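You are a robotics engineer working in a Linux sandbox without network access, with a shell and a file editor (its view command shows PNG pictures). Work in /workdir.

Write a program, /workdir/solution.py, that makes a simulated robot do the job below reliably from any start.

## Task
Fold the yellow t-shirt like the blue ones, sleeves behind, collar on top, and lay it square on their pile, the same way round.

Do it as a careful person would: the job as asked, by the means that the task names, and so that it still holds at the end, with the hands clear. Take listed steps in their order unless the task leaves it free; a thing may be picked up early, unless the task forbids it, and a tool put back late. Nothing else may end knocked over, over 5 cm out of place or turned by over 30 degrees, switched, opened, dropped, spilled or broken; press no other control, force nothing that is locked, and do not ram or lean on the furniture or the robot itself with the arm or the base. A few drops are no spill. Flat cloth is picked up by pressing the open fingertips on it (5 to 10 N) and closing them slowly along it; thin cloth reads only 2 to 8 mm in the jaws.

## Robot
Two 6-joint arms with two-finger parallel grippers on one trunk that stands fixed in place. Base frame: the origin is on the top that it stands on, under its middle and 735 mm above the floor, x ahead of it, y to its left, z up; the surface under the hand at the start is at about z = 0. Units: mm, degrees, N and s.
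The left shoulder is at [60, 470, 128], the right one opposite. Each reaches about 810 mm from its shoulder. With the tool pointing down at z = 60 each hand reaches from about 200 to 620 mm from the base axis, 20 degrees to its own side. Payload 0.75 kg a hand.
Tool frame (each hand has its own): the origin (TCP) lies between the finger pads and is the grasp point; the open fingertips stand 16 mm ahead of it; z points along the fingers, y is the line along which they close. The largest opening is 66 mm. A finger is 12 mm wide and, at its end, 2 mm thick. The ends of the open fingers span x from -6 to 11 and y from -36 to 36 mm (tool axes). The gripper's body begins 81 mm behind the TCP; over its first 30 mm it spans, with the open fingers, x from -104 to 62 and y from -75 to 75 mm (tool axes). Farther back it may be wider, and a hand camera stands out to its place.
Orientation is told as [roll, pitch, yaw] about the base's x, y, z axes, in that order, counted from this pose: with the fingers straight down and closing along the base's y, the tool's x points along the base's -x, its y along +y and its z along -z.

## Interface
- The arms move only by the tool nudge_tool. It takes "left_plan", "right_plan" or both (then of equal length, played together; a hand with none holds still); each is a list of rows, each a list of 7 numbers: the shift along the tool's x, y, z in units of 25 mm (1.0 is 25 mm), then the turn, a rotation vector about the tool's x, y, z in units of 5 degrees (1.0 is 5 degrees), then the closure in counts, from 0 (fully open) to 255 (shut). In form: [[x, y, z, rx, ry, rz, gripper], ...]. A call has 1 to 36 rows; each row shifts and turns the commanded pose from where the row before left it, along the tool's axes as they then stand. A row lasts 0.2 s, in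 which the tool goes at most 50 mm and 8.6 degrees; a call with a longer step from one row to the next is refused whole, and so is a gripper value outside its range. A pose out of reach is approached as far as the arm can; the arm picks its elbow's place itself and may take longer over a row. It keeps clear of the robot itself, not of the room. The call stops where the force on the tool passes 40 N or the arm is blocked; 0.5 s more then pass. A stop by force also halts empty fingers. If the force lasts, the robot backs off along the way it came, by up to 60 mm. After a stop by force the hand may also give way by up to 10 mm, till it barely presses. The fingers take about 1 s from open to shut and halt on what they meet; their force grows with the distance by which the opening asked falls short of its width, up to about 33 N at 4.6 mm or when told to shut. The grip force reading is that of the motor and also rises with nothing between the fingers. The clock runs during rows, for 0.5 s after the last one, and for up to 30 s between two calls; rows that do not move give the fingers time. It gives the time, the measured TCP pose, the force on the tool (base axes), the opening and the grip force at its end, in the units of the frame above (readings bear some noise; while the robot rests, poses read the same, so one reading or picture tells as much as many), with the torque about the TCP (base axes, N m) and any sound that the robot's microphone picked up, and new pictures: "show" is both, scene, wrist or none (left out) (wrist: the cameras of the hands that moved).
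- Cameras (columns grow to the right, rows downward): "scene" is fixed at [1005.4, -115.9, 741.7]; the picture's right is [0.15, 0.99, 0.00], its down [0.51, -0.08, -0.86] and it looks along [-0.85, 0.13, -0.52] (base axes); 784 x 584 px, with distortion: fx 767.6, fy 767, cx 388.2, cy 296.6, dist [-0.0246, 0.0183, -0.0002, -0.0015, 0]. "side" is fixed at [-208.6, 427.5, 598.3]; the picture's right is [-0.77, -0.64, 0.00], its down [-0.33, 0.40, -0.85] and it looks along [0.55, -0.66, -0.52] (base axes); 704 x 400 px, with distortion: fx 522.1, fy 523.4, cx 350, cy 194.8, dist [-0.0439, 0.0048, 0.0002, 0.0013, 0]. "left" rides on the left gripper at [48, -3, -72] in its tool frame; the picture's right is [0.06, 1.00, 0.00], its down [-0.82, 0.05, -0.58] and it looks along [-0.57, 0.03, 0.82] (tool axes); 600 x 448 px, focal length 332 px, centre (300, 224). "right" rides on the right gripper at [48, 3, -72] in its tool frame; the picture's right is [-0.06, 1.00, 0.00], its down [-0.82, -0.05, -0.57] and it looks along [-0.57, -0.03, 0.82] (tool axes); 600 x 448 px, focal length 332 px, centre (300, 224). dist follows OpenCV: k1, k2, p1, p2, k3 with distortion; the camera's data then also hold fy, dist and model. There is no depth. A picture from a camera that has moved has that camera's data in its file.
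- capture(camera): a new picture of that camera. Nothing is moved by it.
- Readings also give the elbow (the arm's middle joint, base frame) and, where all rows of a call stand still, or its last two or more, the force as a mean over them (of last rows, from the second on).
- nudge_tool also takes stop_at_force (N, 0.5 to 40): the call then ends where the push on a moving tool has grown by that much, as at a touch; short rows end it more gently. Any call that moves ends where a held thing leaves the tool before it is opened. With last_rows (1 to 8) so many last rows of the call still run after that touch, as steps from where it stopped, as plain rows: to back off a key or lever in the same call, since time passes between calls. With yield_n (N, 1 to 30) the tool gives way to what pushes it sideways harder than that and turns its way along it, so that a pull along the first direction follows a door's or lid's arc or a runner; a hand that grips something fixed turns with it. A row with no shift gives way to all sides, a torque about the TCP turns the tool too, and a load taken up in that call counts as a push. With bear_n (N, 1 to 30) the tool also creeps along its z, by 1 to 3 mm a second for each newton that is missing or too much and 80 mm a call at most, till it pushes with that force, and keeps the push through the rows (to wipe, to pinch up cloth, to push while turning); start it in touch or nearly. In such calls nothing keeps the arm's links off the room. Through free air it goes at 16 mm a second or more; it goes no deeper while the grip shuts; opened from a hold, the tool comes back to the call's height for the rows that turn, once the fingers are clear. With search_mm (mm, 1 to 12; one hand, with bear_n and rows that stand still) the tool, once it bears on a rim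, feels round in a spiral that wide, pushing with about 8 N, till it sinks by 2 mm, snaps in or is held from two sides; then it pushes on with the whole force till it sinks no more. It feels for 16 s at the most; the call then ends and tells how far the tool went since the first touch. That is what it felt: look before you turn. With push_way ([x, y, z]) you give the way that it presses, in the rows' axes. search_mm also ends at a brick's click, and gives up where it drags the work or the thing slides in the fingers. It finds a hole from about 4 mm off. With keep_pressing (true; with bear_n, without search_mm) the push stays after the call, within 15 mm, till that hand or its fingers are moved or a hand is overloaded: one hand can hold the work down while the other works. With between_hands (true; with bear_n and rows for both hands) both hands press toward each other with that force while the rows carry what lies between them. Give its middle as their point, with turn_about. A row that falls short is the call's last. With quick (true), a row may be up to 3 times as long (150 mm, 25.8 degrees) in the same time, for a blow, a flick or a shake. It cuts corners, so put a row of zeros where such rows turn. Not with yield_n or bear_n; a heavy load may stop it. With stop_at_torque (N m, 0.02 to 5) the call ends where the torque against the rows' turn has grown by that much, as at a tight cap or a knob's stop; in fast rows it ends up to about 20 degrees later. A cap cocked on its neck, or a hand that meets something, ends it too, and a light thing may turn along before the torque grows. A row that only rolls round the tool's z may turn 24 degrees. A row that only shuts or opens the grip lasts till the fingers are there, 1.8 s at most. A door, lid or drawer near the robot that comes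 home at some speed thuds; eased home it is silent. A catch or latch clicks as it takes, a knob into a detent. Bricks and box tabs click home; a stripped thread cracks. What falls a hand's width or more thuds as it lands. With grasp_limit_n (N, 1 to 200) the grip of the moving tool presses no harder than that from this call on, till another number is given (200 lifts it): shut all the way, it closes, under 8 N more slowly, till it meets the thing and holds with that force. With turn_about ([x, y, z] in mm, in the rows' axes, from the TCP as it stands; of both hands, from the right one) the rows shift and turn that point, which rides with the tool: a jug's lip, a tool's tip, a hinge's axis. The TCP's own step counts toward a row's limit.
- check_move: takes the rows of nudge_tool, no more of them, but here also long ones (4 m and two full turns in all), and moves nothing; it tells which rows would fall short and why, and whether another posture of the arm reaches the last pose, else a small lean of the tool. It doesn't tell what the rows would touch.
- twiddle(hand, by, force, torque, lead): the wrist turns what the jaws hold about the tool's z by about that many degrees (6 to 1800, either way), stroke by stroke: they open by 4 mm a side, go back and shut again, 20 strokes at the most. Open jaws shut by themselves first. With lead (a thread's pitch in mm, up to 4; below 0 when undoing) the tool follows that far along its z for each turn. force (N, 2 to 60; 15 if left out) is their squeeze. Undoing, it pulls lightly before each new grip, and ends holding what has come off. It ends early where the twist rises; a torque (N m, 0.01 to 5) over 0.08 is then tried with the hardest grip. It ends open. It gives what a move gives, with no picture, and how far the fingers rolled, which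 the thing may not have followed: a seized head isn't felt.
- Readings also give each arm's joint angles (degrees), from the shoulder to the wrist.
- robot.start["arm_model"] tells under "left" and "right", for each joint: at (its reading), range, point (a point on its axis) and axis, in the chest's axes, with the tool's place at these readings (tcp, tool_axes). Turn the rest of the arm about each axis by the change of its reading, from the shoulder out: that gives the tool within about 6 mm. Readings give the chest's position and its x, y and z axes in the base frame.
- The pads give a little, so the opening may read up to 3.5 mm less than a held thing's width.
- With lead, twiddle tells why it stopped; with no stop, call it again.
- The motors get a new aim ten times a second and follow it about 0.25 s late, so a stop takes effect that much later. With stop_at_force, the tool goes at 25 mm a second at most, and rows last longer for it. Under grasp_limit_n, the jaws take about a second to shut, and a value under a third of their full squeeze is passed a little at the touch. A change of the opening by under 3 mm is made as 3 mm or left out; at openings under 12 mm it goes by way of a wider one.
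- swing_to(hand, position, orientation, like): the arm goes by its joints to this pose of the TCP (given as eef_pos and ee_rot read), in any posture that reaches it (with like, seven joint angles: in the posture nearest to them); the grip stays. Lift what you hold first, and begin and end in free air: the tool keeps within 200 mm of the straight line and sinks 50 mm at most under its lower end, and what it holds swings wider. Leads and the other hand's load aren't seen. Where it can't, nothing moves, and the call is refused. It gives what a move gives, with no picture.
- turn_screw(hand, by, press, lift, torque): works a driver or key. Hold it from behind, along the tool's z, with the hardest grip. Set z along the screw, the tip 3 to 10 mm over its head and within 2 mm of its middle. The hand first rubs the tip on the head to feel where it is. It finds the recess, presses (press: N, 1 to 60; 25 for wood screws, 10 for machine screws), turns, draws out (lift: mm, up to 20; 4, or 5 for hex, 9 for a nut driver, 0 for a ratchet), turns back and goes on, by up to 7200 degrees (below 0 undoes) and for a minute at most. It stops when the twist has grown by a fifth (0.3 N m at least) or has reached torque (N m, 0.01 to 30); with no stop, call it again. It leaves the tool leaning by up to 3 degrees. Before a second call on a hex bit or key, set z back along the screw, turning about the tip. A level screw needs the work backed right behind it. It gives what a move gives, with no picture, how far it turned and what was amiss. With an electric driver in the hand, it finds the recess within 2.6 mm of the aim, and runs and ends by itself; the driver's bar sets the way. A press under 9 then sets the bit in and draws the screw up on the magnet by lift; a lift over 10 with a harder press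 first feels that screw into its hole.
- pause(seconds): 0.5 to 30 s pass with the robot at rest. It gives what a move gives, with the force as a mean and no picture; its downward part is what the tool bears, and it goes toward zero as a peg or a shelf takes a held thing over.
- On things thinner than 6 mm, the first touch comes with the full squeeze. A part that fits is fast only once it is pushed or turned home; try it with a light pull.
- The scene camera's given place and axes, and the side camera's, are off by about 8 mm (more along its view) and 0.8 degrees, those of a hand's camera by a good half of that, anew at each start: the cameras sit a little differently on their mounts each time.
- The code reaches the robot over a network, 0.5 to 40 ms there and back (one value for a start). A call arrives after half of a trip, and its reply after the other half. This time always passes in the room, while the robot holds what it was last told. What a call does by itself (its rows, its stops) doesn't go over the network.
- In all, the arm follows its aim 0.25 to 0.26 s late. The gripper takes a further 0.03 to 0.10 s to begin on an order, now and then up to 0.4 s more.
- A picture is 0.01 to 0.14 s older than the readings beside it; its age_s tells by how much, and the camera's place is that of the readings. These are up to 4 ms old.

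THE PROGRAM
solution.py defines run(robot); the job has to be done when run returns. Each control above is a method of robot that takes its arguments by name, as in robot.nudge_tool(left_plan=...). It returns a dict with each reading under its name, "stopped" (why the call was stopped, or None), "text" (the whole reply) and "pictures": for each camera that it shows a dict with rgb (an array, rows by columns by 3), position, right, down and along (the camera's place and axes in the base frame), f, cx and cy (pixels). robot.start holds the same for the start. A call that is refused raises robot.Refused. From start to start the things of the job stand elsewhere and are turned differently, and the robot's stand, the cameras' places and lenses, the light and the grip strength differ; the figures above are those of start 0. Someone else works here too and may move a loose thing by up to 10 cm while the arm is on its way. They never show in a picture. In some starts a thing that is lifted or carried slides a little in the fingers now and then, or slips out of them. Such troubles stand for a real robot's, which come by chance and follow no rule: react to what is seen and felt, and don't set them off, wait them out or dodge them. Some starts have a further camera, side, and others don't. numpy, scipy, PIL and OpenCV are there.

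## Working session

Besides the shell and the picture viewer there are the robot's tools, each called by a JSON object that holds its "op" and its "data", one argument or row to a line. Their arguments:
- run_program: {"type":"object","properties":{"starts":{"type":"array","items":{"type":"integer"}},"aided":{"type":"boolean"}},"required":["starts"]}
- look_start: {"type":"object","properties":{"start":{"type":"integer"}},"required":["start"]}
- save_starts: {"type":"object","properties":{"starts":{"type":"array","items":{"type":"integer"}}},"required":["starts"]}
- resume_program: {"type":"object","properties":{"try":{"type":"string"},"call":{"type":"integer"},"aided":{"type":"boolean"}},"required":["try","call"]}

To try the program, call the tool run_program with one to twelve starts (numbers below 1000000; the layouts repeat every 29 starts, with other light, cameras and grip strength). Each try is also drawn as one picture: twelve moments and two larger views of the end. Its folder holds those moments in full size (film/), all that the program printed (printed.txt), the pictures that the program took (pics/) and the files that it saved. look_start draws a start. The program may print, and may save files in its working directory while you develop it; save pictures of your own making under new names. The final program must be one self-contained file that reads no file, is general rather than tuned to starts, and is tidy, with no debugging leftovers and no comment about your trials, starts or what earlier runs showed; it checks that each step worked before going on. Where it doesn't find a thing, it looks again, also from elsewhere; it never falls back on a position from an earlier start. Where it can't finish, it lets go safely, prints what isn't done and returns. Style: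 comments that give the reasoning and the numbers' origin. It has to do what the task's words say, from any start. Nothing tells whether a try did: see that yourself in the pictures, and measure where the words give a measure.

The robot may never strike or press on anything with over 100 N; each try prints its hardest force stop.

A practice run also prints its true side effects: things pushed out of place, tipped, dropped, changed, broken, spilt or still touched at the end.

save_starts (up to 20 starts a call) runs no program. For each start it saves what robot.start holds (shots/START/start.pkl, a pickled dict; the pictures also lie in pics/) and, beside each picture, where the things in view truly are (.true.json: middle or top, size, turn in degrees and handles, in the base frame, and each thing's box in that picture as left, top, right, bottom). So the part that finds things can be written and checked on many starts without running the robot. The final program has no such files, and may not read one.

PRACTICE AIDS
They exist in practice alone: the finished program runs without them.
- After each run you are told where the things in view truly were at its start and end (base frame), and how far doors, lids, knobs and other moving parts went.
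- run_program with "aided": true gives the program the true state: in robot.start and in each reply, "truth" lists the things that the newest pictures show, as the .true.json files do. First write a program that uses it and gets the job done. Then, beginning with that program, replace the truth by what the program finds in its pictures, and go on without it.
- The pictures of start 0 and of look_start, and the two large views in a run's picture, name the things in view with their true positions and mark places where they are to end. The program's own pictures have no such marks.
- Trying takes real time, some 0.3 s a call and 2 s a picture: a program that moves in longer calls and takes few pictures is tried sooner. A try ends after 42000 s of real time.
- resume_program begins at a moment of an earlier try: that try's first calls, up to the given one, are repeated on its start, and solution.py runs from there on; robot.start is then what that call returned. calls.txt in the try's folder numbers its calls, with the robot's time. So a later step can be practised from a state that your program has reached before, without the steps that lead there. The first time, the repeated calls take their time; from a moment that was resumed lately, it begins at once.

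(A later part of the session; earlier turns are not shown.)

```bash
cd /workdir && cat src/c_move.py src/d_grip.py
```

```text
# ------------------------------------------------------------------ moving

# Poses (joint angles, the same for both arms) that spread each joint widely while the
# camera keeps the middle of the table in view: that tells the zero errors apart.
CALIBRATION_POSES = np.array([
    [40, 15, 65, 15, 105, -30], [85, 5, 50, -50, 110, -115], [75, -50, 140, -30, 45, -65],
    [85, -30, 115, -50, 65, -60], [-30, -50, 140, 80, 110, 90], [-10, 5, 75, 75, 100, 120],
    [20, 15, 85, 60, 85, 125], [50, -30, 130, 35, 40, 100], [55, -35, 125, 50, 35, 125],
    [25, -60, 150, 65, 40, 140]], float)
# Poses from which the two cameras between them see the whole table past their fingers.
SURVEY_POSES = np.array([[69, -15, 77, -18, 83, -139], [50, -10, 77, -29, 97, -125]], float)
# Out of the way: over the table's end, fingers 300 mm up.
REST_POSE = np.array([15, -20, 90, 0, 95, 0], float)


def clearance(joints, floor):
    """The least room that the arms have: to each other, the robot's fixed parts, and a
    level floor at this height."""
    balls = {hand: arm_balls(hand, q) for hand, q in joints.items()}
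    room = [gap(*balls.values())] if len(balls) > 1 else []
    for b in balls.values():
        room += [gap(b[:-5], FIXED_BALLS), (b[:-5, 2] - b[:-5, 3]).min() - floor]
    return min(room)


def travel(arms, goals, floor=110.0, retries=3):
    """Takes empty hands to joint angles through free air and opens them: straight there if that is
    clear, else one after the other, else by way of the rest pose."""
    now = {hand: arms.joints(hand) for hand in HANDS}
    end = {**now, **goals}

    def resting(pose, hands):
        # The wrist may go on rolling toward its goal meanwhile.
        return {h: np.r_[REST_POSE[:5], (now[h][5] + end[h][5]) / 2] if h in hands else pose[h] for h in HANDS}

    routes = [[end]] + [[{**now, hand: end[hand]}, end] for hand in goals]
    routes += [[resting(now, goals), end]] + [[resting(now, HANDS), end]]
    routes += [[resting(now, HANDS), resting(end, [hand]), end] for hand in HANDS]

    def room(route):
        return min(clearance({h: a[h] + (b[h] - a[h]) * t for h in HANDS}, floor)
                   for a, b in zip([now] + route, route) for t in np.linspace(0, 1, 9))

    enough = min(15.0, clearance(now, floor) - 3, clearance(end, floor) - 3)
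    route = next((r for r in routes if room(r) >= enough), None) or max(routes, key=room)
    moving = [h for h in HANDS if arms.closure[h] or any(np.abs(pose[h] - now[h]).max() > 0.5 for pose in route)]
    if moving and not arms.play({h: [pose[h] for pose in route] for h in moving}, {h: 0 for h in moving}):
        # Close to its body the robot bends the rows to keep clear; from there the way is planned anew.
        if arms.met_something() or not retries:
            raise Trouble("an arm was stopped on its way")
        travel(arms, goals, floor, retries - 1)


class Eyes:
    """Takes the hand pictures."""

    def __init__(self, arms):
        self.arms = arms
        self.fingers = {}

    def mark(self, views):
        for hand in HANDS:
            if hand not in self.fingers:
                self.fingers[hand] = own_fingers([v for v in views if v.hand == hand])
        for view in views:
            mark_clear(self.arms, view, self.fingers[view.hand])
            mark_colours(view)
        return views

    def tour(self, poses, cameras=HANDS):
        views = []
        for goals in poses:
            travel(self.arms, goals)
            views += [self.arms.shoot(hand) for hand in cameras]
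        return self.mark(views)

    def tour_round(self):
        return self.tour([{hand: q for hand in HANDS} for q in CALIBRATION_POSES])

    def calibrate(self):
        views = self.tour_round()
        calibrate(self.arms, views)
        return views

    def survey(self):
        return self.tour([{hand: q for hand in HANDS} for q in SURVEY_POSES])

    def inspect(self, xy):
        """Three pictures of a place from the nearer arm: from above and from two opposite sides."""
        hand = min(HANDS, key=lambda h: np.linalg.norm(xy - shoulder(h)[:2]))
        aside = 170 * unit(across(xy - shoulder(hand)[:2]))
        poses = []
        for offset in (-aside, 0 * aside, aside):
            options = []
            for shift, height, top in itertools.product(((0, 0), (80, 0), (-80, 0), (0, 80), (0, -80)), (450, 390),
                                                        range(0, 360, 20)):
                # Aimed 70 mm beyond, the place shows where the gap between the fingers is wide.
                q = inverse(hand, *camera_pose(hand, at(xy + offset + shift, height), at(xy + 70 * heading(top)), top))
                cost = np.linalg.norm(shift) / 40 + (450 - height) / 60 + abs(q[5]) / 90 + abs(q[3]) / 90
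                options.append((cost + 100 * (slack(q) < 5), q))
            options.sort(key=lambda option: option[0])
            goals = ({hand: q, OTHER[hand]: REST_POSE} for cost, q in options if cost < 100)
            poses += list(itertools.islice((goal for goal in goals if clearance(goal, 130) > 20), 1))
        return self.tour(poses, [hand])


# ----------------------------------------------------------- fingertip paths

SHUT = 255
# How closely a stop's pitch and its closing direction are kept.
LOOSE, EASY, FIRM, LEVEL, EXACT = (0.3, 0.3), (1, 1), (4, 4), (100, 12), (100, 100)


def stop(xy, z, closing, pitch=0.0, firmness=LOOSE, lean=0.0):
    """A point on a path of the fingertips. The fingers close along the compass bearing closing; with
    a pitch they also point that way, by so many degrees from straight down, with a lean to its left."""
    return np.array([xy[0], xy[1], z, closing, pitch, lean, *np.log(firmness)])


def stop_axes(point):
    return turn(Z, point[3] - 90) @ turn(X, point[4]) @ turn(Y, point[5]) @ FINGERS_DOWN


# How the tool may depart from a stop's axes to reach it: lean (about the closing direction,
# which keeps both tips level), pitch and closing direction, each with the hand either way round.
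TILTS = (-70, -57, -45, -34, -24, -15, -7, 0, 7, 15, 24, 34, 45, 57, 70)
DEPARTURES = np.array(list(itertools.product(TILTS, TILTS, (-45, -22, 0, 22, 45))), float)
DEPARTURE_AXES = [turn(Z, DEPARTURES[:, 2] + flip) @ turn(Y, DEPARTURES[:, 0]) @ turn(X, DEPARTURES[:, 1])
                  for flip in (0, 180)]
IMPOSSIBLE = 1000.0
FENCE_OUT, FENCE_UP = 70.0, 300.0


def short_of(value, wanted):
    return np.maximum(wanted - value, 0)


def postures(hand, point, table, other_arm):
    """The best joint angles that bring the fingertips to a stop, and their costs."""
    found = []
    for departure in DEPARTURE_AXES:
        axes = stop_axes(point) @ departure
        q = inverse(hand, point[:3] - TIP * axes[..., 2], axes)
        cost = (DEPARTURES / 30) ** 2 @ [0.6 + abs(point[5]) / 5, *np.exp(point[6:])]
        # Pitched more, one open fingertip stands so high that the cloth slides through under it.
        cost += IMPOSSIBLE * (np.abs(DEPARTURES[:, 1]) > 7) * (point[6] > np.log(LEVEL[0] / 2))
        # Near a straight elbow the joints' friction reads as tens of newtons and stops the arm.
        cost += (short_of(q[:, 2], 55) / 12) ** 2 + (short_of(slack(q), 12) / 6) ** 2 + IMPOSSIBLE * (slack(q) < 3)
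        best = np.argsort(cost)[:160]
        found.append((q[best], cost[best]))
    q, cost = (np.concatenate(column) for column in zip(*found))
    fingertips, balls = np.split(arm_balls(hand, q)[:, :-5], [1], axis=1)
    room, over_table = gap(balls, np.vstack([table.balls, other_arm])), (balls[..., 2] - balls[..., 3]).min(1)
    room = np.minimum(room, gap(fingertips, FIXED_BALLS) - 8)
    # Furniture or a railing may stand close by, so low down the arm stays over the table.
    fenced = np.maximum(table.inside(balls[..., :2]) + FENCE_OUT, balls[..., 2] - FENCE_UP) - balls[..., 3]
    room = np.minimum(room, fenced.min(1))
    cost += (short_of(room, 35) / 10) ** 2 + (short_of(over_table, 12) / 6) ** 2
    return q, cost + IMPOSSIBLE * ((room < 5) | (over_table < 0))


def cheapest_path(hand, points, table, other_arm, start):
    """One posture for each point, chosen for the whole path at once (dynamic programming),
    so that no wrist joint runs into its end with the cloth in the hand."""
    stages = [postures(hand, point, table, balls) for point, balls in zip(points, other_arm)]
    if start is not None:
        stages[0] = start[None], np.zeros(1)
    total, back = stages[0][1], []
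    for (before, _), (q, cost) in zip(stages, stages[1:]):
        change = (before ** 2).sum(1)[:, None] + (q ** 2).sum(1) - 2 * before @ q.T
        ways = total[:, None] + change / 20 ** 2 + IMPOSSIBLE * (change > 75 ** 2)
        back.append(ways.argmin(0))
        total = ways.min(0) + cost
    chosen = [total.argmin()]
    for pointers in back[::-1]:
        chosen.append(pointers[chosen[-1]])
    return np.array([q[i] for (q, _), i in zip(stages, chosen[::-1])]), total.min()


def tip_of(hand, q):
    p, axes = forward(hand, q)
    return p + TIP * axes[..., 2]


class Plan:
    """Joint paths that take one or both hands' fingertips through lists of stops, together.
    A hand without stops is taken to rest. start: the joint angles at the first stops, if given."""

    def __init__(self, stops, table, start=None, spacing=40.0):
        self.stops = {hand: np.array(way) for hand, way in stops.items()}
        lengths = np.max([np.linalg.norm(np.diff(way[:, :5] * [1, 1, 1, 2, 2], axis=0), axis=1)
                          for way in self.stops.values()], axis=0)
        self.marks = np.r_[0, np.cumsum(np.maximum(np.ceil(lengths / spacing), 1))].astype(int)
        points = {hand: np.stack([np.interp(np.arange(self.marks[-1] + 1), self.marks, column) for column in way.T], 1)
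                  for hand, way in self.stops.items()}
        self.cost = np.inf
        for order in itertools.permutations(stops):
            other = OTHER[order[0]]
            # The hand that is planned first leaves room for an upright other hand.
            others = [np.array([[*(p[:3] + UP * up), 40] for up in (50, 110, 180)]) for p in points[other]] \
                if other in stops else [arm_balls(other, REST_POSE)] * (self.marks[-1] + 1)
            paths, costs = {}, {}
            # If the second hand then finds no room, the first one gives way in a second round.
            for again in range(len(order)):
                if not again or IMPOSSIBLE <= costs[order[1]] and costs[order[0]] < IMPOSSIBLE:
                    for hand in order:
                        paths[hand], costs[hand] = cheapest_path(hand, points[hand], table, others, start and start[hand])
                        others = arm_balls(hand, paths[hand])
            if sum(costs.values()) < self.cost:
                self.paths, self.cost = paths, sum(costs.values())
        self.done = 0

    def follow(self, arms, upto=-1, **options):
        """Moves on to the stop of that number. If cloth slips or a row falls a little short, the
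        call ends early; the move then goes on from there, and the next look shows what came of it."""
        end = self.marks[upto]
        for _ in range(4):
            ahead = {hand: path[min(self.done + 1, end):end + 1] for hand, path in self.paths.items()}
            if arms.play(ahead, **options):
                self.done = end
                return
            if arms.met_something():
                break
            misses = np.max([np.linalg.norm(tip_of(hand, path[self.done:end + 1]) - tip_of(hand, arms.joints(hand)), axis=1)
                             for hand, path in self.paths.items()], axis=0)
            self.done += misses.argmin()
            if self.done == end and misses[-1] < 15:
                return
        raise Trouble("a hand could not follow its path")

    def settle(self, arms, within=2.5):
        """Friction leaves the hands some mm short after a move; up to two more take that out."""
        goals = {hand: path[self.done] for hand, path in self.paths.items()}
        for _ in range(2):
            if max(np.linalg.norm(tip_of(h, q) - tip_of(h, arms.joints(h))) for h, q in goals.items()) > within:
                arms.play({hand: [q] for hand, q in goals.items()})


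# ---------------------------------------------------------------- gripping

def closure_for(opening):
    return int(round(255 * (1 - opening / 66.0)))


HOVER = 110.0
PINCHED = 3       # the number of the stop at which a plan that begins with approach() has the cloth


def approach(xy, closing, z=0.0):
    """The stops down to a pinch, with both fingertips level."""
    return [stop(xy, z + up, closing, 0, firmness)
            for up, firmness in ((HOVER, FIRM), (35, LEVEL), (14, LEVEL), (3, LEVEL))]


def withdrawal(xy, z, closing, pitch, away):
    """The stops at which cloth is let go and the fingers are drawn off it, by away (mm in x and y)
    as far as there is room for that."""
    away = away * np.clip((free_room(xy + away) - 45) / 30, 0, 1)
    return [stop(xy, z, closing, pitch, FIRM), stop(xy + away, z + 35, closing, pitch, EASY),
            stop(xy + away, z + HOVER - 10, closing, pitch * 0.6)]


LET_GO = -3       # the number of the stop at which a plan that ends with withdrawal() lets go
EMPTY = 1.0       # mm; shut fingers read less with nothing in them, and about 2 or more with cloth


class Bench:
    """The robot at its table, with what it saw there last."""

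    def __init__(self, robot):
        self.arms = Arms(robot)
        self.eyes = Eyes(self.arms)
        self.table = self.mask = self.outline = self.printed = self.height = None
        self.home = None        # where the pile stood before it was first pushed

    def get_ready(self):
        views = self.eyes.calibrate() + self.eyes.survey()
        close = self.eyes.inspect(Pile(views).frame.origin)
        self.table = Table(table_limits(views[-4:]), Pile(close))

    def look(self, height=4.0, views=None):
        """Finds the shirt, whose outline lies at this height, and the pile, which may have been moved."""
        views = views or self.eyes.survey()
        if area(footprint(views, "shirt", height)) < 90 ** 2:
            views = views + self.eyes.tour_round()
        self.mask, self.height = footprint(views, "shirt", height), height
        if area(self.mask) < 90 ** 2:
            raise Trouble("the yellow shirt is not in view")
        self.outline, self.printed = rim(self.mask), footprint(views, "printed", height)
        pile = self.table.pile
        if area(footprint(views, "blue", pile.height)) > 0.9 * area(pile.mask):
            self.find_pile(views, pile.frame.v)

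    def find_pile(self, views, forward, kind="blue"):
        self.table.pile.find(views, forward, kind)
        self.table = Table(self.table.limits, self.table.pile)

    def face_up(self):
        return area(self.printed) > 35 ** 2

    def plan(self, ways, spacing=25.0, table=None):
        """The cheapest way to share one or two lists of stops between the hands."""
        return min((Plan(dict(zip(hands, ways)), table or self.table, spacing=spacing)
                    for hands in itertools.permutations(HANDS, len(ways))), key=lambda plan: plan.cost)

    def unlike(self, hand, xy):
        """The share of the surroundings of a place that this hand's camera sees otherwise than at
        the last look. Near the outline the cloth's thickness misleads, so that is left out."""
        view, = self.eyes.mark([self.arms.shoot(hand)])
        seen, quality = project(view, view.shirt, self.height)
        judged = (quality > 0) & (np.linalg.norm(MAP_POINTS - xy, axis=2) < 70) & (np.abs(signed_distance(self.mask)) > 12)
        return ((seen > 0.5) != self.mask)[judged].sum() / max(judged.sum(), 500)

    def pinch(self, plan, opening, force=7.0):
        """Presses the open fingertips on the cloth, as the task says, and closes them."""
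        if plan.cost >= IMPOSSIBLE:
            raise Trouble("the shirt is out of reach")
        arms = self.arms
        travel(arms, {hand: plan.paths[hand][0] if hand in plan.paths else REST_POSE for hand in HANDS}, HOVER - 10)
        if max(self.unlike(hand, way[0, :2]) for hand, way in plan.stops.items()) > 0.3:
            raise Trouble("the shirt has been moved")
        ajar = {hand: closure_for(opening) for hand in plan.paths}
        plan.follow(arms, 1, closure=ajar)
        plan.follow(arms, 2)
        plan.settle(arms)
        plan.follow(arms, PINCHED)
        bearing_down = {"bear_n": force} if force else {}
        arms.still(ajar, 2, **bearing_down)
        arms.still({hand: SHUT for hand in ajar}, **bearing_down)
        if min(arms.width(hand) for hand in ajar) < EMPTY:
            raise Trouble("a pinch came up empty")

    def lay_down(self, plan, opening=22.0):
        """Goes on to the plan's end. The fingers open only a little, so that they do not sweep the cloth."""
        plan.follow(self.arms, LET_GO)
        plan.settle(self.arms, 4.0)
        self.arms.still({hand: closure_for(opening) for hand in plan.paths})
        plan.follow(self.arms)

    def let_go(self):
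        """After a trouble: lowers what the hands still hold, opens them and lifts them clear."""
        arms = self.arms

        def level(hands, z):
            goals = {}
            for hand in hands:
                p, axes = arms.pose(hand)
                goal = at(p, z + self.table.pile.height * (sample(self.table.room, p[:2]) < 30))
                if slack(inverse(hand, goal, axes)) > -10:
                    goals[hand] = goal, axes
            return goals and arms.line(goals)

        shut = [hand for hand in HANDS if arms.closure[hand] == SHUT]
        level([hand for hand in shut if arms.pose(hand)[0][2] > 120 and arms.width(hand) >= EMPTY], 80.0)
        if shut:
            arms.still({hand: closure_for(25) for hand in shut})
        level([hand for hand in HANDS if arms.pose(hand)[0][2] < HOVER], HOVER + TIP)


def tips(arms):
    return {hand: tip_of(hand, arms.joints(hand)) for hand in HANDS}


def pull_taut(arms, widest, force=5.0):
    """Draws the hands apart, in turn, until the cloth between them pulls back. Returns their distance."""
    for hand in itertools.islice(itertools.cycle(HANDS), 8):
        before = tips(arms)
        outward = unit(at(before[hand] - before[OTHER[hand]]))
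        way = [float(v) for v in outward @ arms.pose(hand)[1]]
        arms.still({hand: SHUT}, 12, bear_n=force, push_way=way)
        after = tips(arms)
        apart = np.linalg.norm(after["left"] - after["right"])
        if (after[hand] - before[hand]) @ outward < 8 or apart > widest or min(map(arms.width, HANDS)) < EMPTY / 2:
            break
    return apart
```

```bash
cd /workdir && cat src/e_spread.py
```

```text
# --------------------------------------------------------- opening the shirt
# The shirt is opened as a person does it: hung up by two points, drawn taut and laid down
# again. Hung by its sleeves it lets the hem fall free; hung by the hem's corners it is flat.

# Sizes of this shirt when it lies flat (origin: middle of the hem).
BODY_WIDTH, BODY_LENGTH, SPAN, ARMPIT, SHOULDERS = 310.0, 430.0, 440.0, 250.0, 395.0
MIDDLE = np.array([330.0, 0.0])       # where both hands reach well
SLANTS = np.arange(-50, 51, 10)       # degrees from the x axis at which the shirt may be laid


def densely(corners, spacing=15.0):
    """Points along a chain of straight lines."""
    return np.vstack([np.linspace(a, b, int(np.linalg.norm(np.subtract(b, a)) / spacing) + 2)
                      for a, b in zip(corners, corners[1:])])


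def both_sides(points):
    return np.vstack([points, np.multiply(points, [-1, 1])])


# The outline leaves out the sleeves, which may lie any way.
FLAT_OUTLINE = both_sides(np.vstack([densely([(0, 0), (BODY_WIDTH / 2, 0), (BODY_WIDTH / 2, ARMPIT - 40)]),
                                     densely([(125, SHOULDERS), (50, BODY_LENGTH), (0, BODY_LENGTH - 14)], 8.0)]))


def fit_flat(mask, starts, outline=FLAT_OUTLINE):
    """The frame in which the flat shirt's outline fits the patch best, and the mean miss (rms, mm).
    starts: guesses of the shirt's middle and the bearing of its collar."""
    distance, outline = signed_distance(mask), outline - [0, BODY_LENGTH / 2]

    def misses(change, start):
        pose = start + change
        return ndimage.map_coordinates(distance, cells(Frame(pose[:2], heading(pose[2])).place(outline)).T[::-1],
                                       order=1, mode="nearest")

    fits = [(least_squares(misses, np.zeros(3), loss="soft_l1", f_scale=5.0, x_scale=[10, 10, 3], max_nfev=40,
                           args=(start,)), start) for start in np.array(starts)]
    best, start = min(fits, key=lambda fit: fit[0].cost)
    pose = start + best.x
    centre = Frame(pose[:2], heading(pose[2]))
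    return Frame(centre.place((0, -BODY_LENGTH / 2)), centre.v), np.sqrt(np.mean(best.fun ** 2))


def reach_cost(hand, xy):
    """Upright fingers reach the table from 230 to 560 mm from the shoulder; leaning, to 700.
    The arm has to pass the pole on its way."""
    base = shoulder(hand)[:2]
    distance = np.linalg.norm(xy - base, axis=-1)
    nearest = base + (xy - base) * np.clip((base - xy) @ base / distance ** 2, 0, 1)[..., None]
    return (short_of(distance, 260) / 25) ** 2 + (short_of(560, distance) / 45) ** 2 + (short_of(680, distance) / 5) ** 2 \
        + (short_of(np.linalg.norm(nearest, axis=-1), 90) / 8) ** 2


def hand_at(frame, side):
    return "left" if side * frame.u[1] > 0 else "right"


def lay_spots(table, width, depth, directions, by_hem):
    """Places to lay the hanging shirt, with their costs, best first: frames whose origin is where the hands end
    up, and whose v runs along the cloth that trails behind them."""
    origins = np.stack(np.meshgrid(np.arange(60, 660, 10), np.arange(-300, 301, 15)), -1).reshape(-1, 1, 2)
    half = BODY_WIDTH / 2
    cloth = [(u, v) for u in np.linspace(-half, half, 7) for v in np.linspace(0, depth - 40, 8)]
    cloth += both_sides([(SPAN / 2, depth - 75), (SPAN / 2 - 20, depth - 160)] if by_hem else
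                        [(width / 2, 0), (width / 2 - 30, 70)]).tolist()
    spots = []
    for direction in directions:
        frame = Frame((0, 0), heading(direction))

        def laid(*points):
            return origins + frame.place(points)

        room = sample(table.room, laid(*cloth, (0, depth))).min(1)
        cost = (short_of(room, 45) / 25) ** 2 + (short_of(room, 12) / 3) ** 2
        cost += (short_of(table.inside(laid(*cloth)).min(1), 20) / 8) ** 2
        for side in (-1, 1):
            hand, held = hand_at(frame, side), laid((side * width / 2, 0), (side * width / 2, depth + 20))
            cost += reach_cost(hand, held) @ [1, 0.3] + (short_of(np.linalg.norm(held[:, 1], axis=1), 75) / 5) ** 2
            cost += (short_of(np.minimum(sample(table.room, held[:, 0]), table.inside(held[:, 0])), 60) / 20) ** 2
            if by_hem:
                # The folds: the hem is carried up, and each side is best taken by both hands.
                # The hem's edge comes to lie some 25 mm beyond the fingertips.
                strip = laid((side * 50, -18), (side * 50, depth - 35))
                cost += (reach_cost(hand, strip) + (short_of(free_room(strip), [60, 90]) / 5) ** 2).sum(1)
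                cost += (short_of(free_room(laid((0, -25))[:, 0]), 30) / 5) ** 2
                pair = laid((side * half, -5), (side * (SPAN / 2 - 15), depth - 135))
                cost += np.min([reach_cost(a, pair[:, 0]) + reach_cost(b, pair[:, 1])
                                for a, b in itertools.permutations(HANDS)], axis=0).clip(0, 12) / 2
            else:
                cost += reach_cost(hand, laid((side * half, depth - 60))[:, 0])
        start = laid((0, depth + 40))[:, 0]
        cost += (short_of(np.linalg.norm(start, axis=1), 80) / 10) ** 2 + (short_of(start[:, 0], 60) / 10) ** 2
        cost += (np.sin(np.radians(direction)) / 0.4) ** 2
        spots.append((cost.min(), Frame(origins[cost.argmin(), 0], frame.v)))
    return sorted(spots, key=lambda spot: spot[0])


def near_bearing(degrees, near, period=360.0):
    return near + (degrees - near + period / 2) % period - period / 2


def laying_stops(frame, u, depth, drag, closing, floor=0.0, z=10.0):
    """Stops that lay hanging cloth on a floor of this height, for a hand at u in the frame. The lower end
    touches down while the hand already moves along, and it goes farther than it sinks, so that the cloth
    is drawn out straight. closing: the hand's present closing direction; z: where it lets go."""
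    closing = near_bearing(bearing(frame.v), closing, 180)
    pitch = 35 * np.sign(heading(closing) @ frame.v)
    return [stop(frame.place((u, depth + drag)), floor + depth + 25, closing),
            stop(frame.place((u, depth + drag - 50)), floor + depth - 30, closing),
            stop(frame.place((u, 45)), floor + z + 30, closing, pitch, EASY)] + \
        withdrawal(frame.place((u, 0)), floor + z, closing, pitch, -15 * frame.v)


def edge_grips(corners, outline, bite):
    """Pinches across the line between two corners, 15 mm in from its ends. The inner fingertip comes
    down on the cloth, bite mm from its edge, and the outer one beside it. Returns them and the opening."""
    along = unit(corners[1] - corners[0])
    inward = across(along) * np.sign(across(along) @ (outline.mean(0) - corners[0]))
    return [(corner + 15 * way * along + (bite - 10) / 2 * inward, bearing(inward))
            for corner, way in zip(corners, (1, -1))], bite + 10


def tip_grips(outline, bite):
    """Pinches on the two points of a heap that lie farthest apart, which mostly are its sleeves."""
    apart = np.linalg.norm(outline[:, None] - outline, axis=2)
    ends = outline[list(np.unravel_index(apart.argmax(), apart.shape))]
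    along = unit(ends[1] - ends[0])
    return [(end + (bite - 13) * way * along, bearing(along) + 90) for end, way in zip(ends, (1, -1))], 40.0


def laying(table, width, depth, directions, by_hem):
    """The best spot at which both hands can lay the hanging shirt, and their stops."""
    for _, spot in lay_spots(table, width, depth, directions, by_hem)[:6]:
        # The cloth is drawn along as far as both hands can begin ahead of it.
        for drag in (45, 35, 25, 15, 5, -10, -25):
            ways = {hand: laying_stops(spot, SIDE[hand] * np.sign(spot.u[1]) * width / 2, depth, drag, 0.0) for hand in HANDS}
            if all(postures(hand, way[0], table, np.zeros((0, 4)))[1].min() < 20 for hand, way in ways.items()):
                break
        if Plan(ways, table).cost < IMPOSSIBLE:
            return spot, ways
    raise Trouble("there is no room to lay the shirt")


def hang_and_lay(bench, grips, opening, directions, by_hem):
    """Hangs the shirt up by two pinches, draws it taut and lays it down with its trailing end
    toward one of the directions. Returns the frame it was laid in and the taut width."""
    arms, table = bench.arms, bench.table
    depth = BODY_LENGTH - (15 if by_hem else 60)
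    apart = np.linalg.norm(grips[0][0] - grips[1][0])
    taut = BODY_WIDTH - 10 if by_hem else SPAN - 20
    plans, (_, lay) = [], laying(table, taut, depth, directions, by_hem)
    for order in itertools.permutations(grips):
        line = order[0][0] - order[1][0]
        if line[1] > -0.3 * apart:       # else the arms would cross
            ways = {}
            for hand, (xy, closing) in zip(HANDS, order):
                closing = near_bearing(closing, bearing(line) - 90, 180)
                # The laying is planned along, so that the wrists start from a posture that allows it.
                ways[hand] = approach(xy, closing) + [stop(xy, 70, closing)] + [
                    stop(MIDDLE + [0, SIDE[hand] * width / 2], depth + 30, 0) for width in (min(apart, taut), taut)
                ] + lay[hand]
            plans.append(Plan(ways, table))
    plan = min(plans, key=lambda plan: plan.cost)
    if plan.cost >= IMPOSSIBLE:
        return fetch(bench, min((xy for xy, _ in grips), key=lambda xy: np.linalg.norm(xy - MIDDLE)))
    bench.pinch(plan, opening)
    plan.follow(arms, PINCHED + 2)
    width = pull_taut(arms, SPAN + 30) - 4
    spot, lay = laying(table, width, depth, directions, by_hem)
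    ways = {hand: [stop(tip, tip[2], 0)] + lay[hand] for hand, tip in tips(arms).items()}
    bench.lay_down(Plan(ways, table, {hand: arms.joints(hand) for hand in HANDS}), 30.0)
    return spot, width


def fetch(bench, xy):
    """Takes the shirt to the middle of the table with one hand, by a place at its edge."""
    centre, pile = MAP_POINTS[bench.mask].mean(0), bench.table.pile
    closing, on_pile = bearing(centre - xy), sample(bench.table.room, xy) < 0
    way = unit(MIDDLE - centre)
    stops = approach(xy, closing, on_pile * (pile.height + 2)) + [stop(xy, 200, closing), stop(MIDDLE - 60 * way, 200, closing)]
    plan = bench.plan([stops + withdrawal(MIDDLE + 110 * way, 30, closing, 0, 0)], 40.0)
    bench.pinch(plan, 44.0, 0 if on_pile else 7.0)
    bench.lay_down(plan, 40.0)
    return None, 0.0


def against(pile):
    """Turning the packet over turns its collar round, so it has to start out pointing against the pile's."""
    return 0 if pile.frame.v[0] < 0 else 180


def sleeve_end(outline, side):
    """The middle of a sleeve's outermost part, on an outline given in the flat shirt's frame."""
    upper = outline[outline[:, 1] > ARMPIT - 40]
    outermost = upper[side * upper[:, 0] > np.max(side * upper[:, 0]) - 18]
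    return outermost[np.argmin(np.abs(outermost[:, 1] - outermost[:, 1].mean()))]


def spread_sleeves(bench, frame, bite):
    """While the shirt hangs by its hem, sleeves and shoulders roll under. Drawn apart, they come out again."""
    arms, closing = bench.arms, bearing(frame.u)
    ends = [sleeve_end(frame.local(bench.outline), side) - [side * (bite - 10) / 2, 0] for side in (-1, 1)]
    plan = bench.plan([approach(xy, closing) + [stop(xy, 40, closing, 0, EASY)] for xy in frame.place(ends)])
    bench.pinch(plan, bite + 10)
    plan.follow(arms)
    half, ways = pull_taut(arms, SPAN) / 2 - 3, {}
    for hand, tip in tips(arms).items():
        side = np.sign(frame.local(tip[:2])[0])
        end = frame.place((side * half, np.clip(np.mean(ends, axis=0)[1], 305, 335)))
        ways[hand] = [stop(tip, tip[2], closing), stop(end, 35, closing, 0, EASY)] + \
            withdrawal(end, 14, closing, -20 * side, 10 * side * frame.u)
    bench.lay_down(Plan(ways, bench.table, {hand: arms.joints(hand) for hand in HANDS}))


def open_out(bench, spot=None):
    """Lays the shirt flat and face down. Returns its frame. spot: a frame whose v points to the
    end that is to be taken first, if that is known."""
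    forward = against(bench.table.pile)
    width, repeats, misses, spreads = 0.0, 0, 0, 0
    for attempt in range(18):
        bench.look()
        outline, bite = bench.outline, 24 + 5 * (misses % 3)
        if area(bench.mask & (bench.table.room < -10)) > 90 ** 2:
            spot, width = fetch(bench, min(outline, key=lambda xy: np.linalg.norm(xy - MIDDLE)))
            continue

        def corners(frame, *ways):
            return [outline[np.argmax(frame.local(outline) @ way)] for way in ways]

        middle = MAP_POINTS[bench.mask].mean(0)
        frame, miss = fit_flat(bench.mask, [[*middle, direction] for direction in range(0, 360, 30)])
        if miss < 14 and not bench.face_up():
            shortest = min(side * sleeve_end(frame.local(outline), side)[0] for side in (-1, 1))
            if spreads < 2 and shortest < (SPAN / 2 - 20, SPAN / 2 - 40)[spreads]:
                spreads += 1
                try:
                    spread_sleeves(bench, frame, bite)
                except Trouble:
                    bench.let_go()
                continue
            if miss < 8 + 2 * repeats:
                return frame
        by_hem, spreads = True, 0
        if miss < 20 and repeats < 3:
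            # Nearly flat: once more by the hem, and the other way over if the print shows.
            grips = edge_grips(corners(frame, (-1, -1.2), (1, -1.2)), outline, bite)
            if abs(frame.v[0]) > 0.4:
                forward = 0 if (frame.v[0] > 0) != bench.face_up() else 180
            repeats += 1
        elif spot is None:
            grips, by_hem = tip_grips(outline, bite), False
        elif BODY_WIDTH - 45 < width < BODY_WIDTH + 35 or width > SPAN + 22:
            # It hung by a side or a diagonal. Then the hem, or both cuffs, lie along one flank.
            side = 1 if spot.local(MIDDLE)[0] > 0 else -1
            grips, repeats = edge_grips(corners(spot, (side, -1), (side, 1)), outline, bite), 0
        else:
            grips, by_hem = edge_grips(corners(spot, (-1, 1.2), (1, 1.2)), outline, bite), width > 0
        directions = SLANTS + (forward if by_hem else np.array([[0], [180]]))
        try:
            spot, width = hang_and_lay(bench, *grips, directions.ravel(), by_hem)
        except Trouble:
            bench.let_go()
            misses += 1
    raise Trouble("the shirt could not be laid flat")
```

```bash
cd /workdir && cat src/f_fold.py src/g_pile.py
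```

```text
# ------------------------------------------------------------------ folding

def folding_stops(start, end, closing, z_end):
    """Stops that pinch cloth at start and turn it over to end, along a low arch that keeps it
    just slack. Toward the end the fingers point back at the fold, so that the flap lies flat."""
    way, reach = unit(end - start), np.linalg.norm(end - start) / 2
    back = -35 * heading(closing) @ way
    arch = [stop(start + way * reach * along, z_end + 0.8 * reach * up, closing, back * share, EASY)
            for along, up, share in ((0.45, 0.65, 0), (1.0, 1.0, 0.2), (1.55, 0.65, 0.8))]
    return approach(start, closing) + arch + withdrawal(end, z_end, closing, back, 12 * way)


def crease(pile, v):
    """How far from the middle a side is folded. At the shoulders that gives the pile's width. At the
    hem it is 12 mm less: a narrower flap would spring open, and this half has to stay hidden."""
    return pile.width / 2 + np.interp(v, [0, SHOULDERS], [-14, -5])


def loose_ends(bench, frame, side, bite):
    """Where to pinch the sleeve and the hem's corner of one side, as far as they lie beyond the crease."""
    outline = frame.local(bench.outline)
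    beyond = side * outline[:, 0] - crease(bench.table.pile, outline[:, 1])
    upper, lower, ends = outline[:, 1] > ARMPIT - 40, outline[:, 1] < 90, []
    if beyond[upper].max() > 22:
        ends.append(sleeve_end(outline, side))
    if beyond[lower].max() > 22:
        v = outline[np.argmax(outline @ [side, -1.2]), 1] + 18
        ends.append(np.array([side * np.max(side * outline[np.abs(outline[:, 1] - v) < 6, 0]), v]))
    return [end - [side * (bite - 10) / 2, 0] for end in ends]


def fold_side(bench, frame, side):
    """Folds one side with its sleeve onto the back: with both hands at once where they
    reach, else the sleeve first. Returns the shirt's frame after that."""
    pile, misses = bench.table.pile, 0
    unmoved = np.array([point for point in frame.local(bench.outline[::4]) if side * point[0] < 40])
    for attempt in range(5):
        bite = 24 + 5 * misses
        ends = loose_ends(bench, frame, side, bite)
        if not ends:
            break
        ways = [folding_stops(frame.place((u, v)), frame.place((2 * side * crease(pile, v) - u, v)), bearing(frame.u), 14)
                for u, v in ends]
        plan = bench.plan(ways)
        if plan.cost > 300 and len(ways) > 1:
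            plan = bench.plan(ways[:1])
        try:
            bench.pinch(plan, bite + 10)
            bench.lay_down(plan)
        except Trouble:
            bench.let_go()
            misses += 1
        bench.look()
        starts = [[*frame.place((u, BODY_LENGTH / 2 + v)), bearing(frame.v)]
                  for u, v in ((0, 0), (60, 0), (-60, 0), (0, 60), (0, -60))]
        frame, miss = fit_flat(bench.mask, starts, unmoved)
        if miss > 20:
            raise Trouble("the shirt got rumpled while a side was folded")
    return frame


def until_done(bench, act, done, failure, height):
    """Acts and looks until the step is seen to be done. After a trouble the next pinch takes more cloth."""
    for bite in (24, 30, 36):
        try:
            act(bite)
        except Trouble:
            bench.let_go()
        bench.look(height)
        if done():
            return
    raise Trouble(failure)


def fold_in_half(bench, forward):
    """Carries the hem up to the collar. The front of the chest stays on the table and so stays smooth."""
    def act(bite):
        strip = Block(bench.mask, forward)
        frame, corners = strip.frame, [strip.corner(side, -1) for side in (-1, 1)]
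        grips, opening = edge_grips(frame.place(corners), bench.outline, bite)
        half = np.linalg.norm(grips[0][0] - grips[1][0]) / 2 + 2
        # The fold comes midway between the hem's two places, and that is to be a pile's length from the top.
        end = 2 * (strip.reach[3] - bench.table.pile.length) + strip.reach[1]
        ways = [folding_stops(xy, frame.place((side * half, min(end, strip.reach[3] - 22))), bearing(frame.v), 22)
                for side, (xy, _) in zip((-1, 1), grips)]
        plan = bench.plan(ways, 35.0)
        bench.pinch(plan, opening)
        bench.lay_down(plan)

    def folded():
        return Block(bench.mask, forward).length < BODY_LENGTH - 60

    check_size(bench, forward, BODY_LENGTH - 10, "the sides are not folded straight")
    until_done(bench, act, folded, "the hem could not be picked up", 12.0)
    check_size(bench, forward, bench.table.pile.length, "the shirt did not fold in half")


def check_size(bench, forward, length, failure):
    """Gives up on a fold that later steps cannot make neat any more."""
    block, pile = Block(bench.mask, forward), bench.table.pile
    if not -55 < block.width - pile.width < 20 or abs(block.length - length) > 32 or block.reach[[0, 2]].sum() > pile.width + 50:
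        raise Trouble(failure)


def turning_plan(bench, packet, bite):
    """Lifts the packet by the corners of its fold and lays it face up on the pile. Returns the plan and the opening."""
    pile, frame, depth = bench.table.pile, packet.frame, packet.reach[[1, 3]].sum()
    grips, opening = edge_grips(frame.place([packet.corner(side, -1) for side in (-1, 1)]), bench.outline, bite + 4)
    half, closing = np.linalg.norm(grips[0][0] - grips[1][0]) / 2 + 2, bearing(frame.v)
    # The fold comes to lie 28 mm beyond the fingertips. The pile's top reads up to 10 mm too low.
    spot, top = Frame(pile.frame.place((0, 28 - pile.length / 2)), pile.frame.v), pile.height + 10
    ways = [approach(xy, closing, 2) + [stop(xy + 45 * frame.v, 100, closing, 0, EASY),
                                        stop(xy + 0.7 * depth * frame.v, top + depth + 15, closing)]
            + laying_stops(spot, -side * half, depth, 10, closing, top, 20)
            for side, (xy, _) in zip((-1, 1), grips)]
    return bench.plan(ways, 30.0), opening + 6


# --------------------------------------------------------- sliding the pile
# A packet keeps its shape only while both hands hold it, and the pile may stand beyond one
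# hand's reach. Then the pile is slid to where both reach it, and back again with the shirt on it.

# Pushes: the side that leads (degrees from the collar), the way's length, and how far the pile turns on it.
PUSHES = np.array(list(itertools.product((0, 90, 180, 270), (15, 25, 35, 50, 65, 80, 100, 125, 150, 175, 200, 230, 260),
                                         (-40, -32, -25, -19, -14, -10, -6, -3, 0, 3, 6, 10, 14, 19, 25, 32, 40))), float)
SQUARE = np.array(list(itertools.product(np.linspace(-0.5, 0.5, 5), repeat=2)))


def placed(centres, directions, points):
    """Where points (u, v) lie on the table for many frames at once."""
    v = np.moveaxis(heading(directions), 0, -1)[..., None, :]
    points = np.asarray(points, float)
    return centres[..., None, :] + points[:, :1] * v[..., ::-1] * [1, -1] + points[:, 1:] * v


def pushes(table, centre, direction, room):
    """All pushes from this place of the pile: their costs, the ways of the fingertips and their bearings,
    and the pile's middles and bearings at the end. room: the top view of the distance to obstacles."""
    pile = table.pile
    side, length, turned = PUSHES.T[..., None]
    directions = direction + turned * np.linspace(0, 1, 7)
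    steps = np.moveaxis(heading((directions[:, 1:] + directions[:, :-1]) / 2 + side) * length / 6, 0, -1)
    centres = centre + np.cumsum(np.pad(steps, ((0, 0), (1, 0), (0, 0))), axis=1)
    # The pile goes square to the pushed face, and turns the faster the farther from its middle it is pushed.
    depth, breadth = np.where(side % 180, pile.width, pile.length) / 2, np.where(side % 180, pile.length, pile.width) / 2
    # It rubs on the table as if it stood on its corners; the open fingertips span 33 mm to each side.
    lever = (depth ** 2 + breadth ** 2) * np.radians(turned) / length
    aside = np.clip(lever, 48 - breadth, breadth - 48)
    ahead = np.moveaxis(heading(directions + side), 0, -1)
    fingers = centres - depth[..., None] * ahead + aside[..., None] * ahead[..., ::-1] * [1, -1]
    edges = placed(centres, directions, SQUARE * [pile.width, pile.length])
    clear = np.minimum(sample(room, edges), table.inside(edges) + 10).min(2)
    cost = 1 + (length / 300 + (turned / 40) ** 2 + IMPOSSIBLE * (np.abs(lever - aside) > 28))[:, 0]
    cost += (short_of(clear.min(1), min(15, clear[0, 0])) / 3) ** 2 + (short_of(clear[:, -1], 15) / 8) ** 2
    # The hand comes down 30 mm behind the pile, and its wrist leans farther back.
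    behind = fingers - 30 * ahead
    cost += (short_of(sample(room, behind[:, 0]), 45) / 6) ** 2 + (short_of(free_room(behind).min(1), 65) / 6) ** 2
    cost += np.min([reach_cost(hand, fingers - 60 * ahead).max(1) for hand in HANDS], axis=0) / 3
    return cost, fingers, directions + side, centres[:, -1], directions[:, -1]


def pushing_stops(fingers, ways):
    """The open fingers lean so that only their tips touch, 12 mm up: they push the lowest shirt,
    and the others ride on it. A fingertip's side lies 7 mm from its middle."""
    def behind(i, back, z):
        return stop(fingers[i] - (7 + back) * heading(ways[i]), z, ways[i] - 90, 0, EXACT, 25)

    return [behind(0, 28, HOVER + 20), behind(0, 24, 30), behind(0, 22, 12)] + \
        [behind(i, 0, 12) for i in range(len(fingers))] + [behind(-1, 25, 16), behind(-1, 35, HOVER + 20)]


def pushing_plan(bench, room, judge):
    """The push that, with the best one after it, brings the pile to the best place, and the frame
    that it should end in. judge: the cost of the pile's middles and bearings."""
    table = Table(bench.table.limits, bench.table.pile, pushing=True)
    cost, fingers, ways, centres, directions = pushes(table, table.pile.frame.origin, bearing(table.pile.frame.v), room)
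    total = cost + judge(centres, directions)
    for i in np.r_[np.argsort(total)[:25], np.flatnonzero(cost < 8)[::9]]:
        next_cost, _, _, *ends = pushes(table, centres[i], directions[i], room)
        total[i] = min(total[i], cost[i] + (next_cost + judge(*ends)).min())
    for i in np.argsort(total)[:10]:
        plan = bench.plan([pushing_stops(fingers[i], ways[i])], 25.0, table)
        if plan.cost < 300:
            return plan, Frame(centres[i], heading(directions[i]))
    raise Trouble("no hand can get behind the pile")


def push(bench, judge, loaded=False):
    """Pushes the pile once and finds it again. loaded: the shirt lies on it."""
    room = free_room(MAP_POINTS) if loaded else np.minimum(free_room(MAP_POINTS), signed_distance(bench.mask))
    plan, end = pushing_plan(bench, room, judge)
    bench.home = bench.home or bench.table.pile.frame
    arms = bench.arms
    travel(arms, {hand: plan.paths[hand][0] if hand in plan.paths else REST_POSE for hand in HANDS})
    try:
        plan.follow(arms, 2)
        plan.settle(arms)
        plan.follow(arms, -3, step=15.0)
        plan.follow(arms)
    except Trouble:
        bench.let_go()
    bench.find_pile(bench.eyes.inspect(end.origin), end.v + bench.table.pile.frame.v, "cloth" if loaded else "blue")


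def laying_cost(centres, directions):
    """How awkward it is for the two hands to lay the packet on a pile in these frames."""
    cost = (np.sin(np.radians(directions)) / 0.6) ** 2
    for hand in HANDS:
        held = np.where((np.cos(np.radians(directions)) * SIDE[hand] > 0)[..., None, None],
                        *(placed(centres, directions, [(u, -105), (u, 125)]) for u in (-70, 70)))
        cost = cost + (reach_cost(hand, held) + (short_of(free_room(held), 70) / 8) ** 2
                       + (short_of(held[..., 0], 60) / 10) ** 2).sum(-1)
    return 2 * np.sqrt(cost)


def distance_from(home):
    """The judge of pushes that are to bring the pile back: 1 for each 4 mm, or 1.6 degrees."""
    return lambda centres, directions: np.hypot(np.linalg.norm(centres - home.origin, axis=-1),
                                                2.5 * near_bearing(directions - bearing(home.v), 0)) / 4


def bring_back(bench, loaded):
    """Slides the pile back to within 20 mm or 8 degrees of where it stood; after a few pushes, 30 mm
    or 12 degrees will do. Tells whether it is there."""
    pile = bench.table.pile
    for near in (5, 5, 5, 6, 7.5, 7.5, 7.5):
        if not bench.home or distance_from(bench.home)(pile.frame.origin, bearing(pile.frame.v)) < near:
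            return True
        push(bench, distance_from(bench.home), loaded)
    return False


def make_room(bench):
    """Slides the pile aside if it stands where the shirt has to be spread."""
    pile = bench.table.pile

    def in_the_way(centres, directions):
        return short_of(np.abs(placed(centres, directions, SQUARE * [pile.width, pile.length])[..., 1]).min(-1), 160) / 6

    for _ in range(2):
        # Beyond this cost, a hand misses a sleeve or a corner of the hem.
        if lay_spots(bench.table, BODY_WIDTH - 10, BODY_LENGTH - 15, SLANTS + against(pile), True)[0][0] > 30:
            bench.look(10.0)
            push(bench, in_the_way)


def stack(bench, forward):
    """Turns the packet over onto the pile, which is first brought within reach."""
    pile = bench.table.pile
    for attempt in range(6):
        plan, opening = turning_plan(bench, Block(bench.mask, forward), 24)
        if plan.cost < 160 + 60 * attempt:
            break
        push(bench, laying_cost)
    bench.find_pile(bench.eyes.inspect(pile.frame.origin), pile.frame.v)
    plan, opening = turning_plan(bench, Block(bench.mask, forward), 24)
    bench.pinch(plan, opening)
    bench.lay_down(plan)
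```

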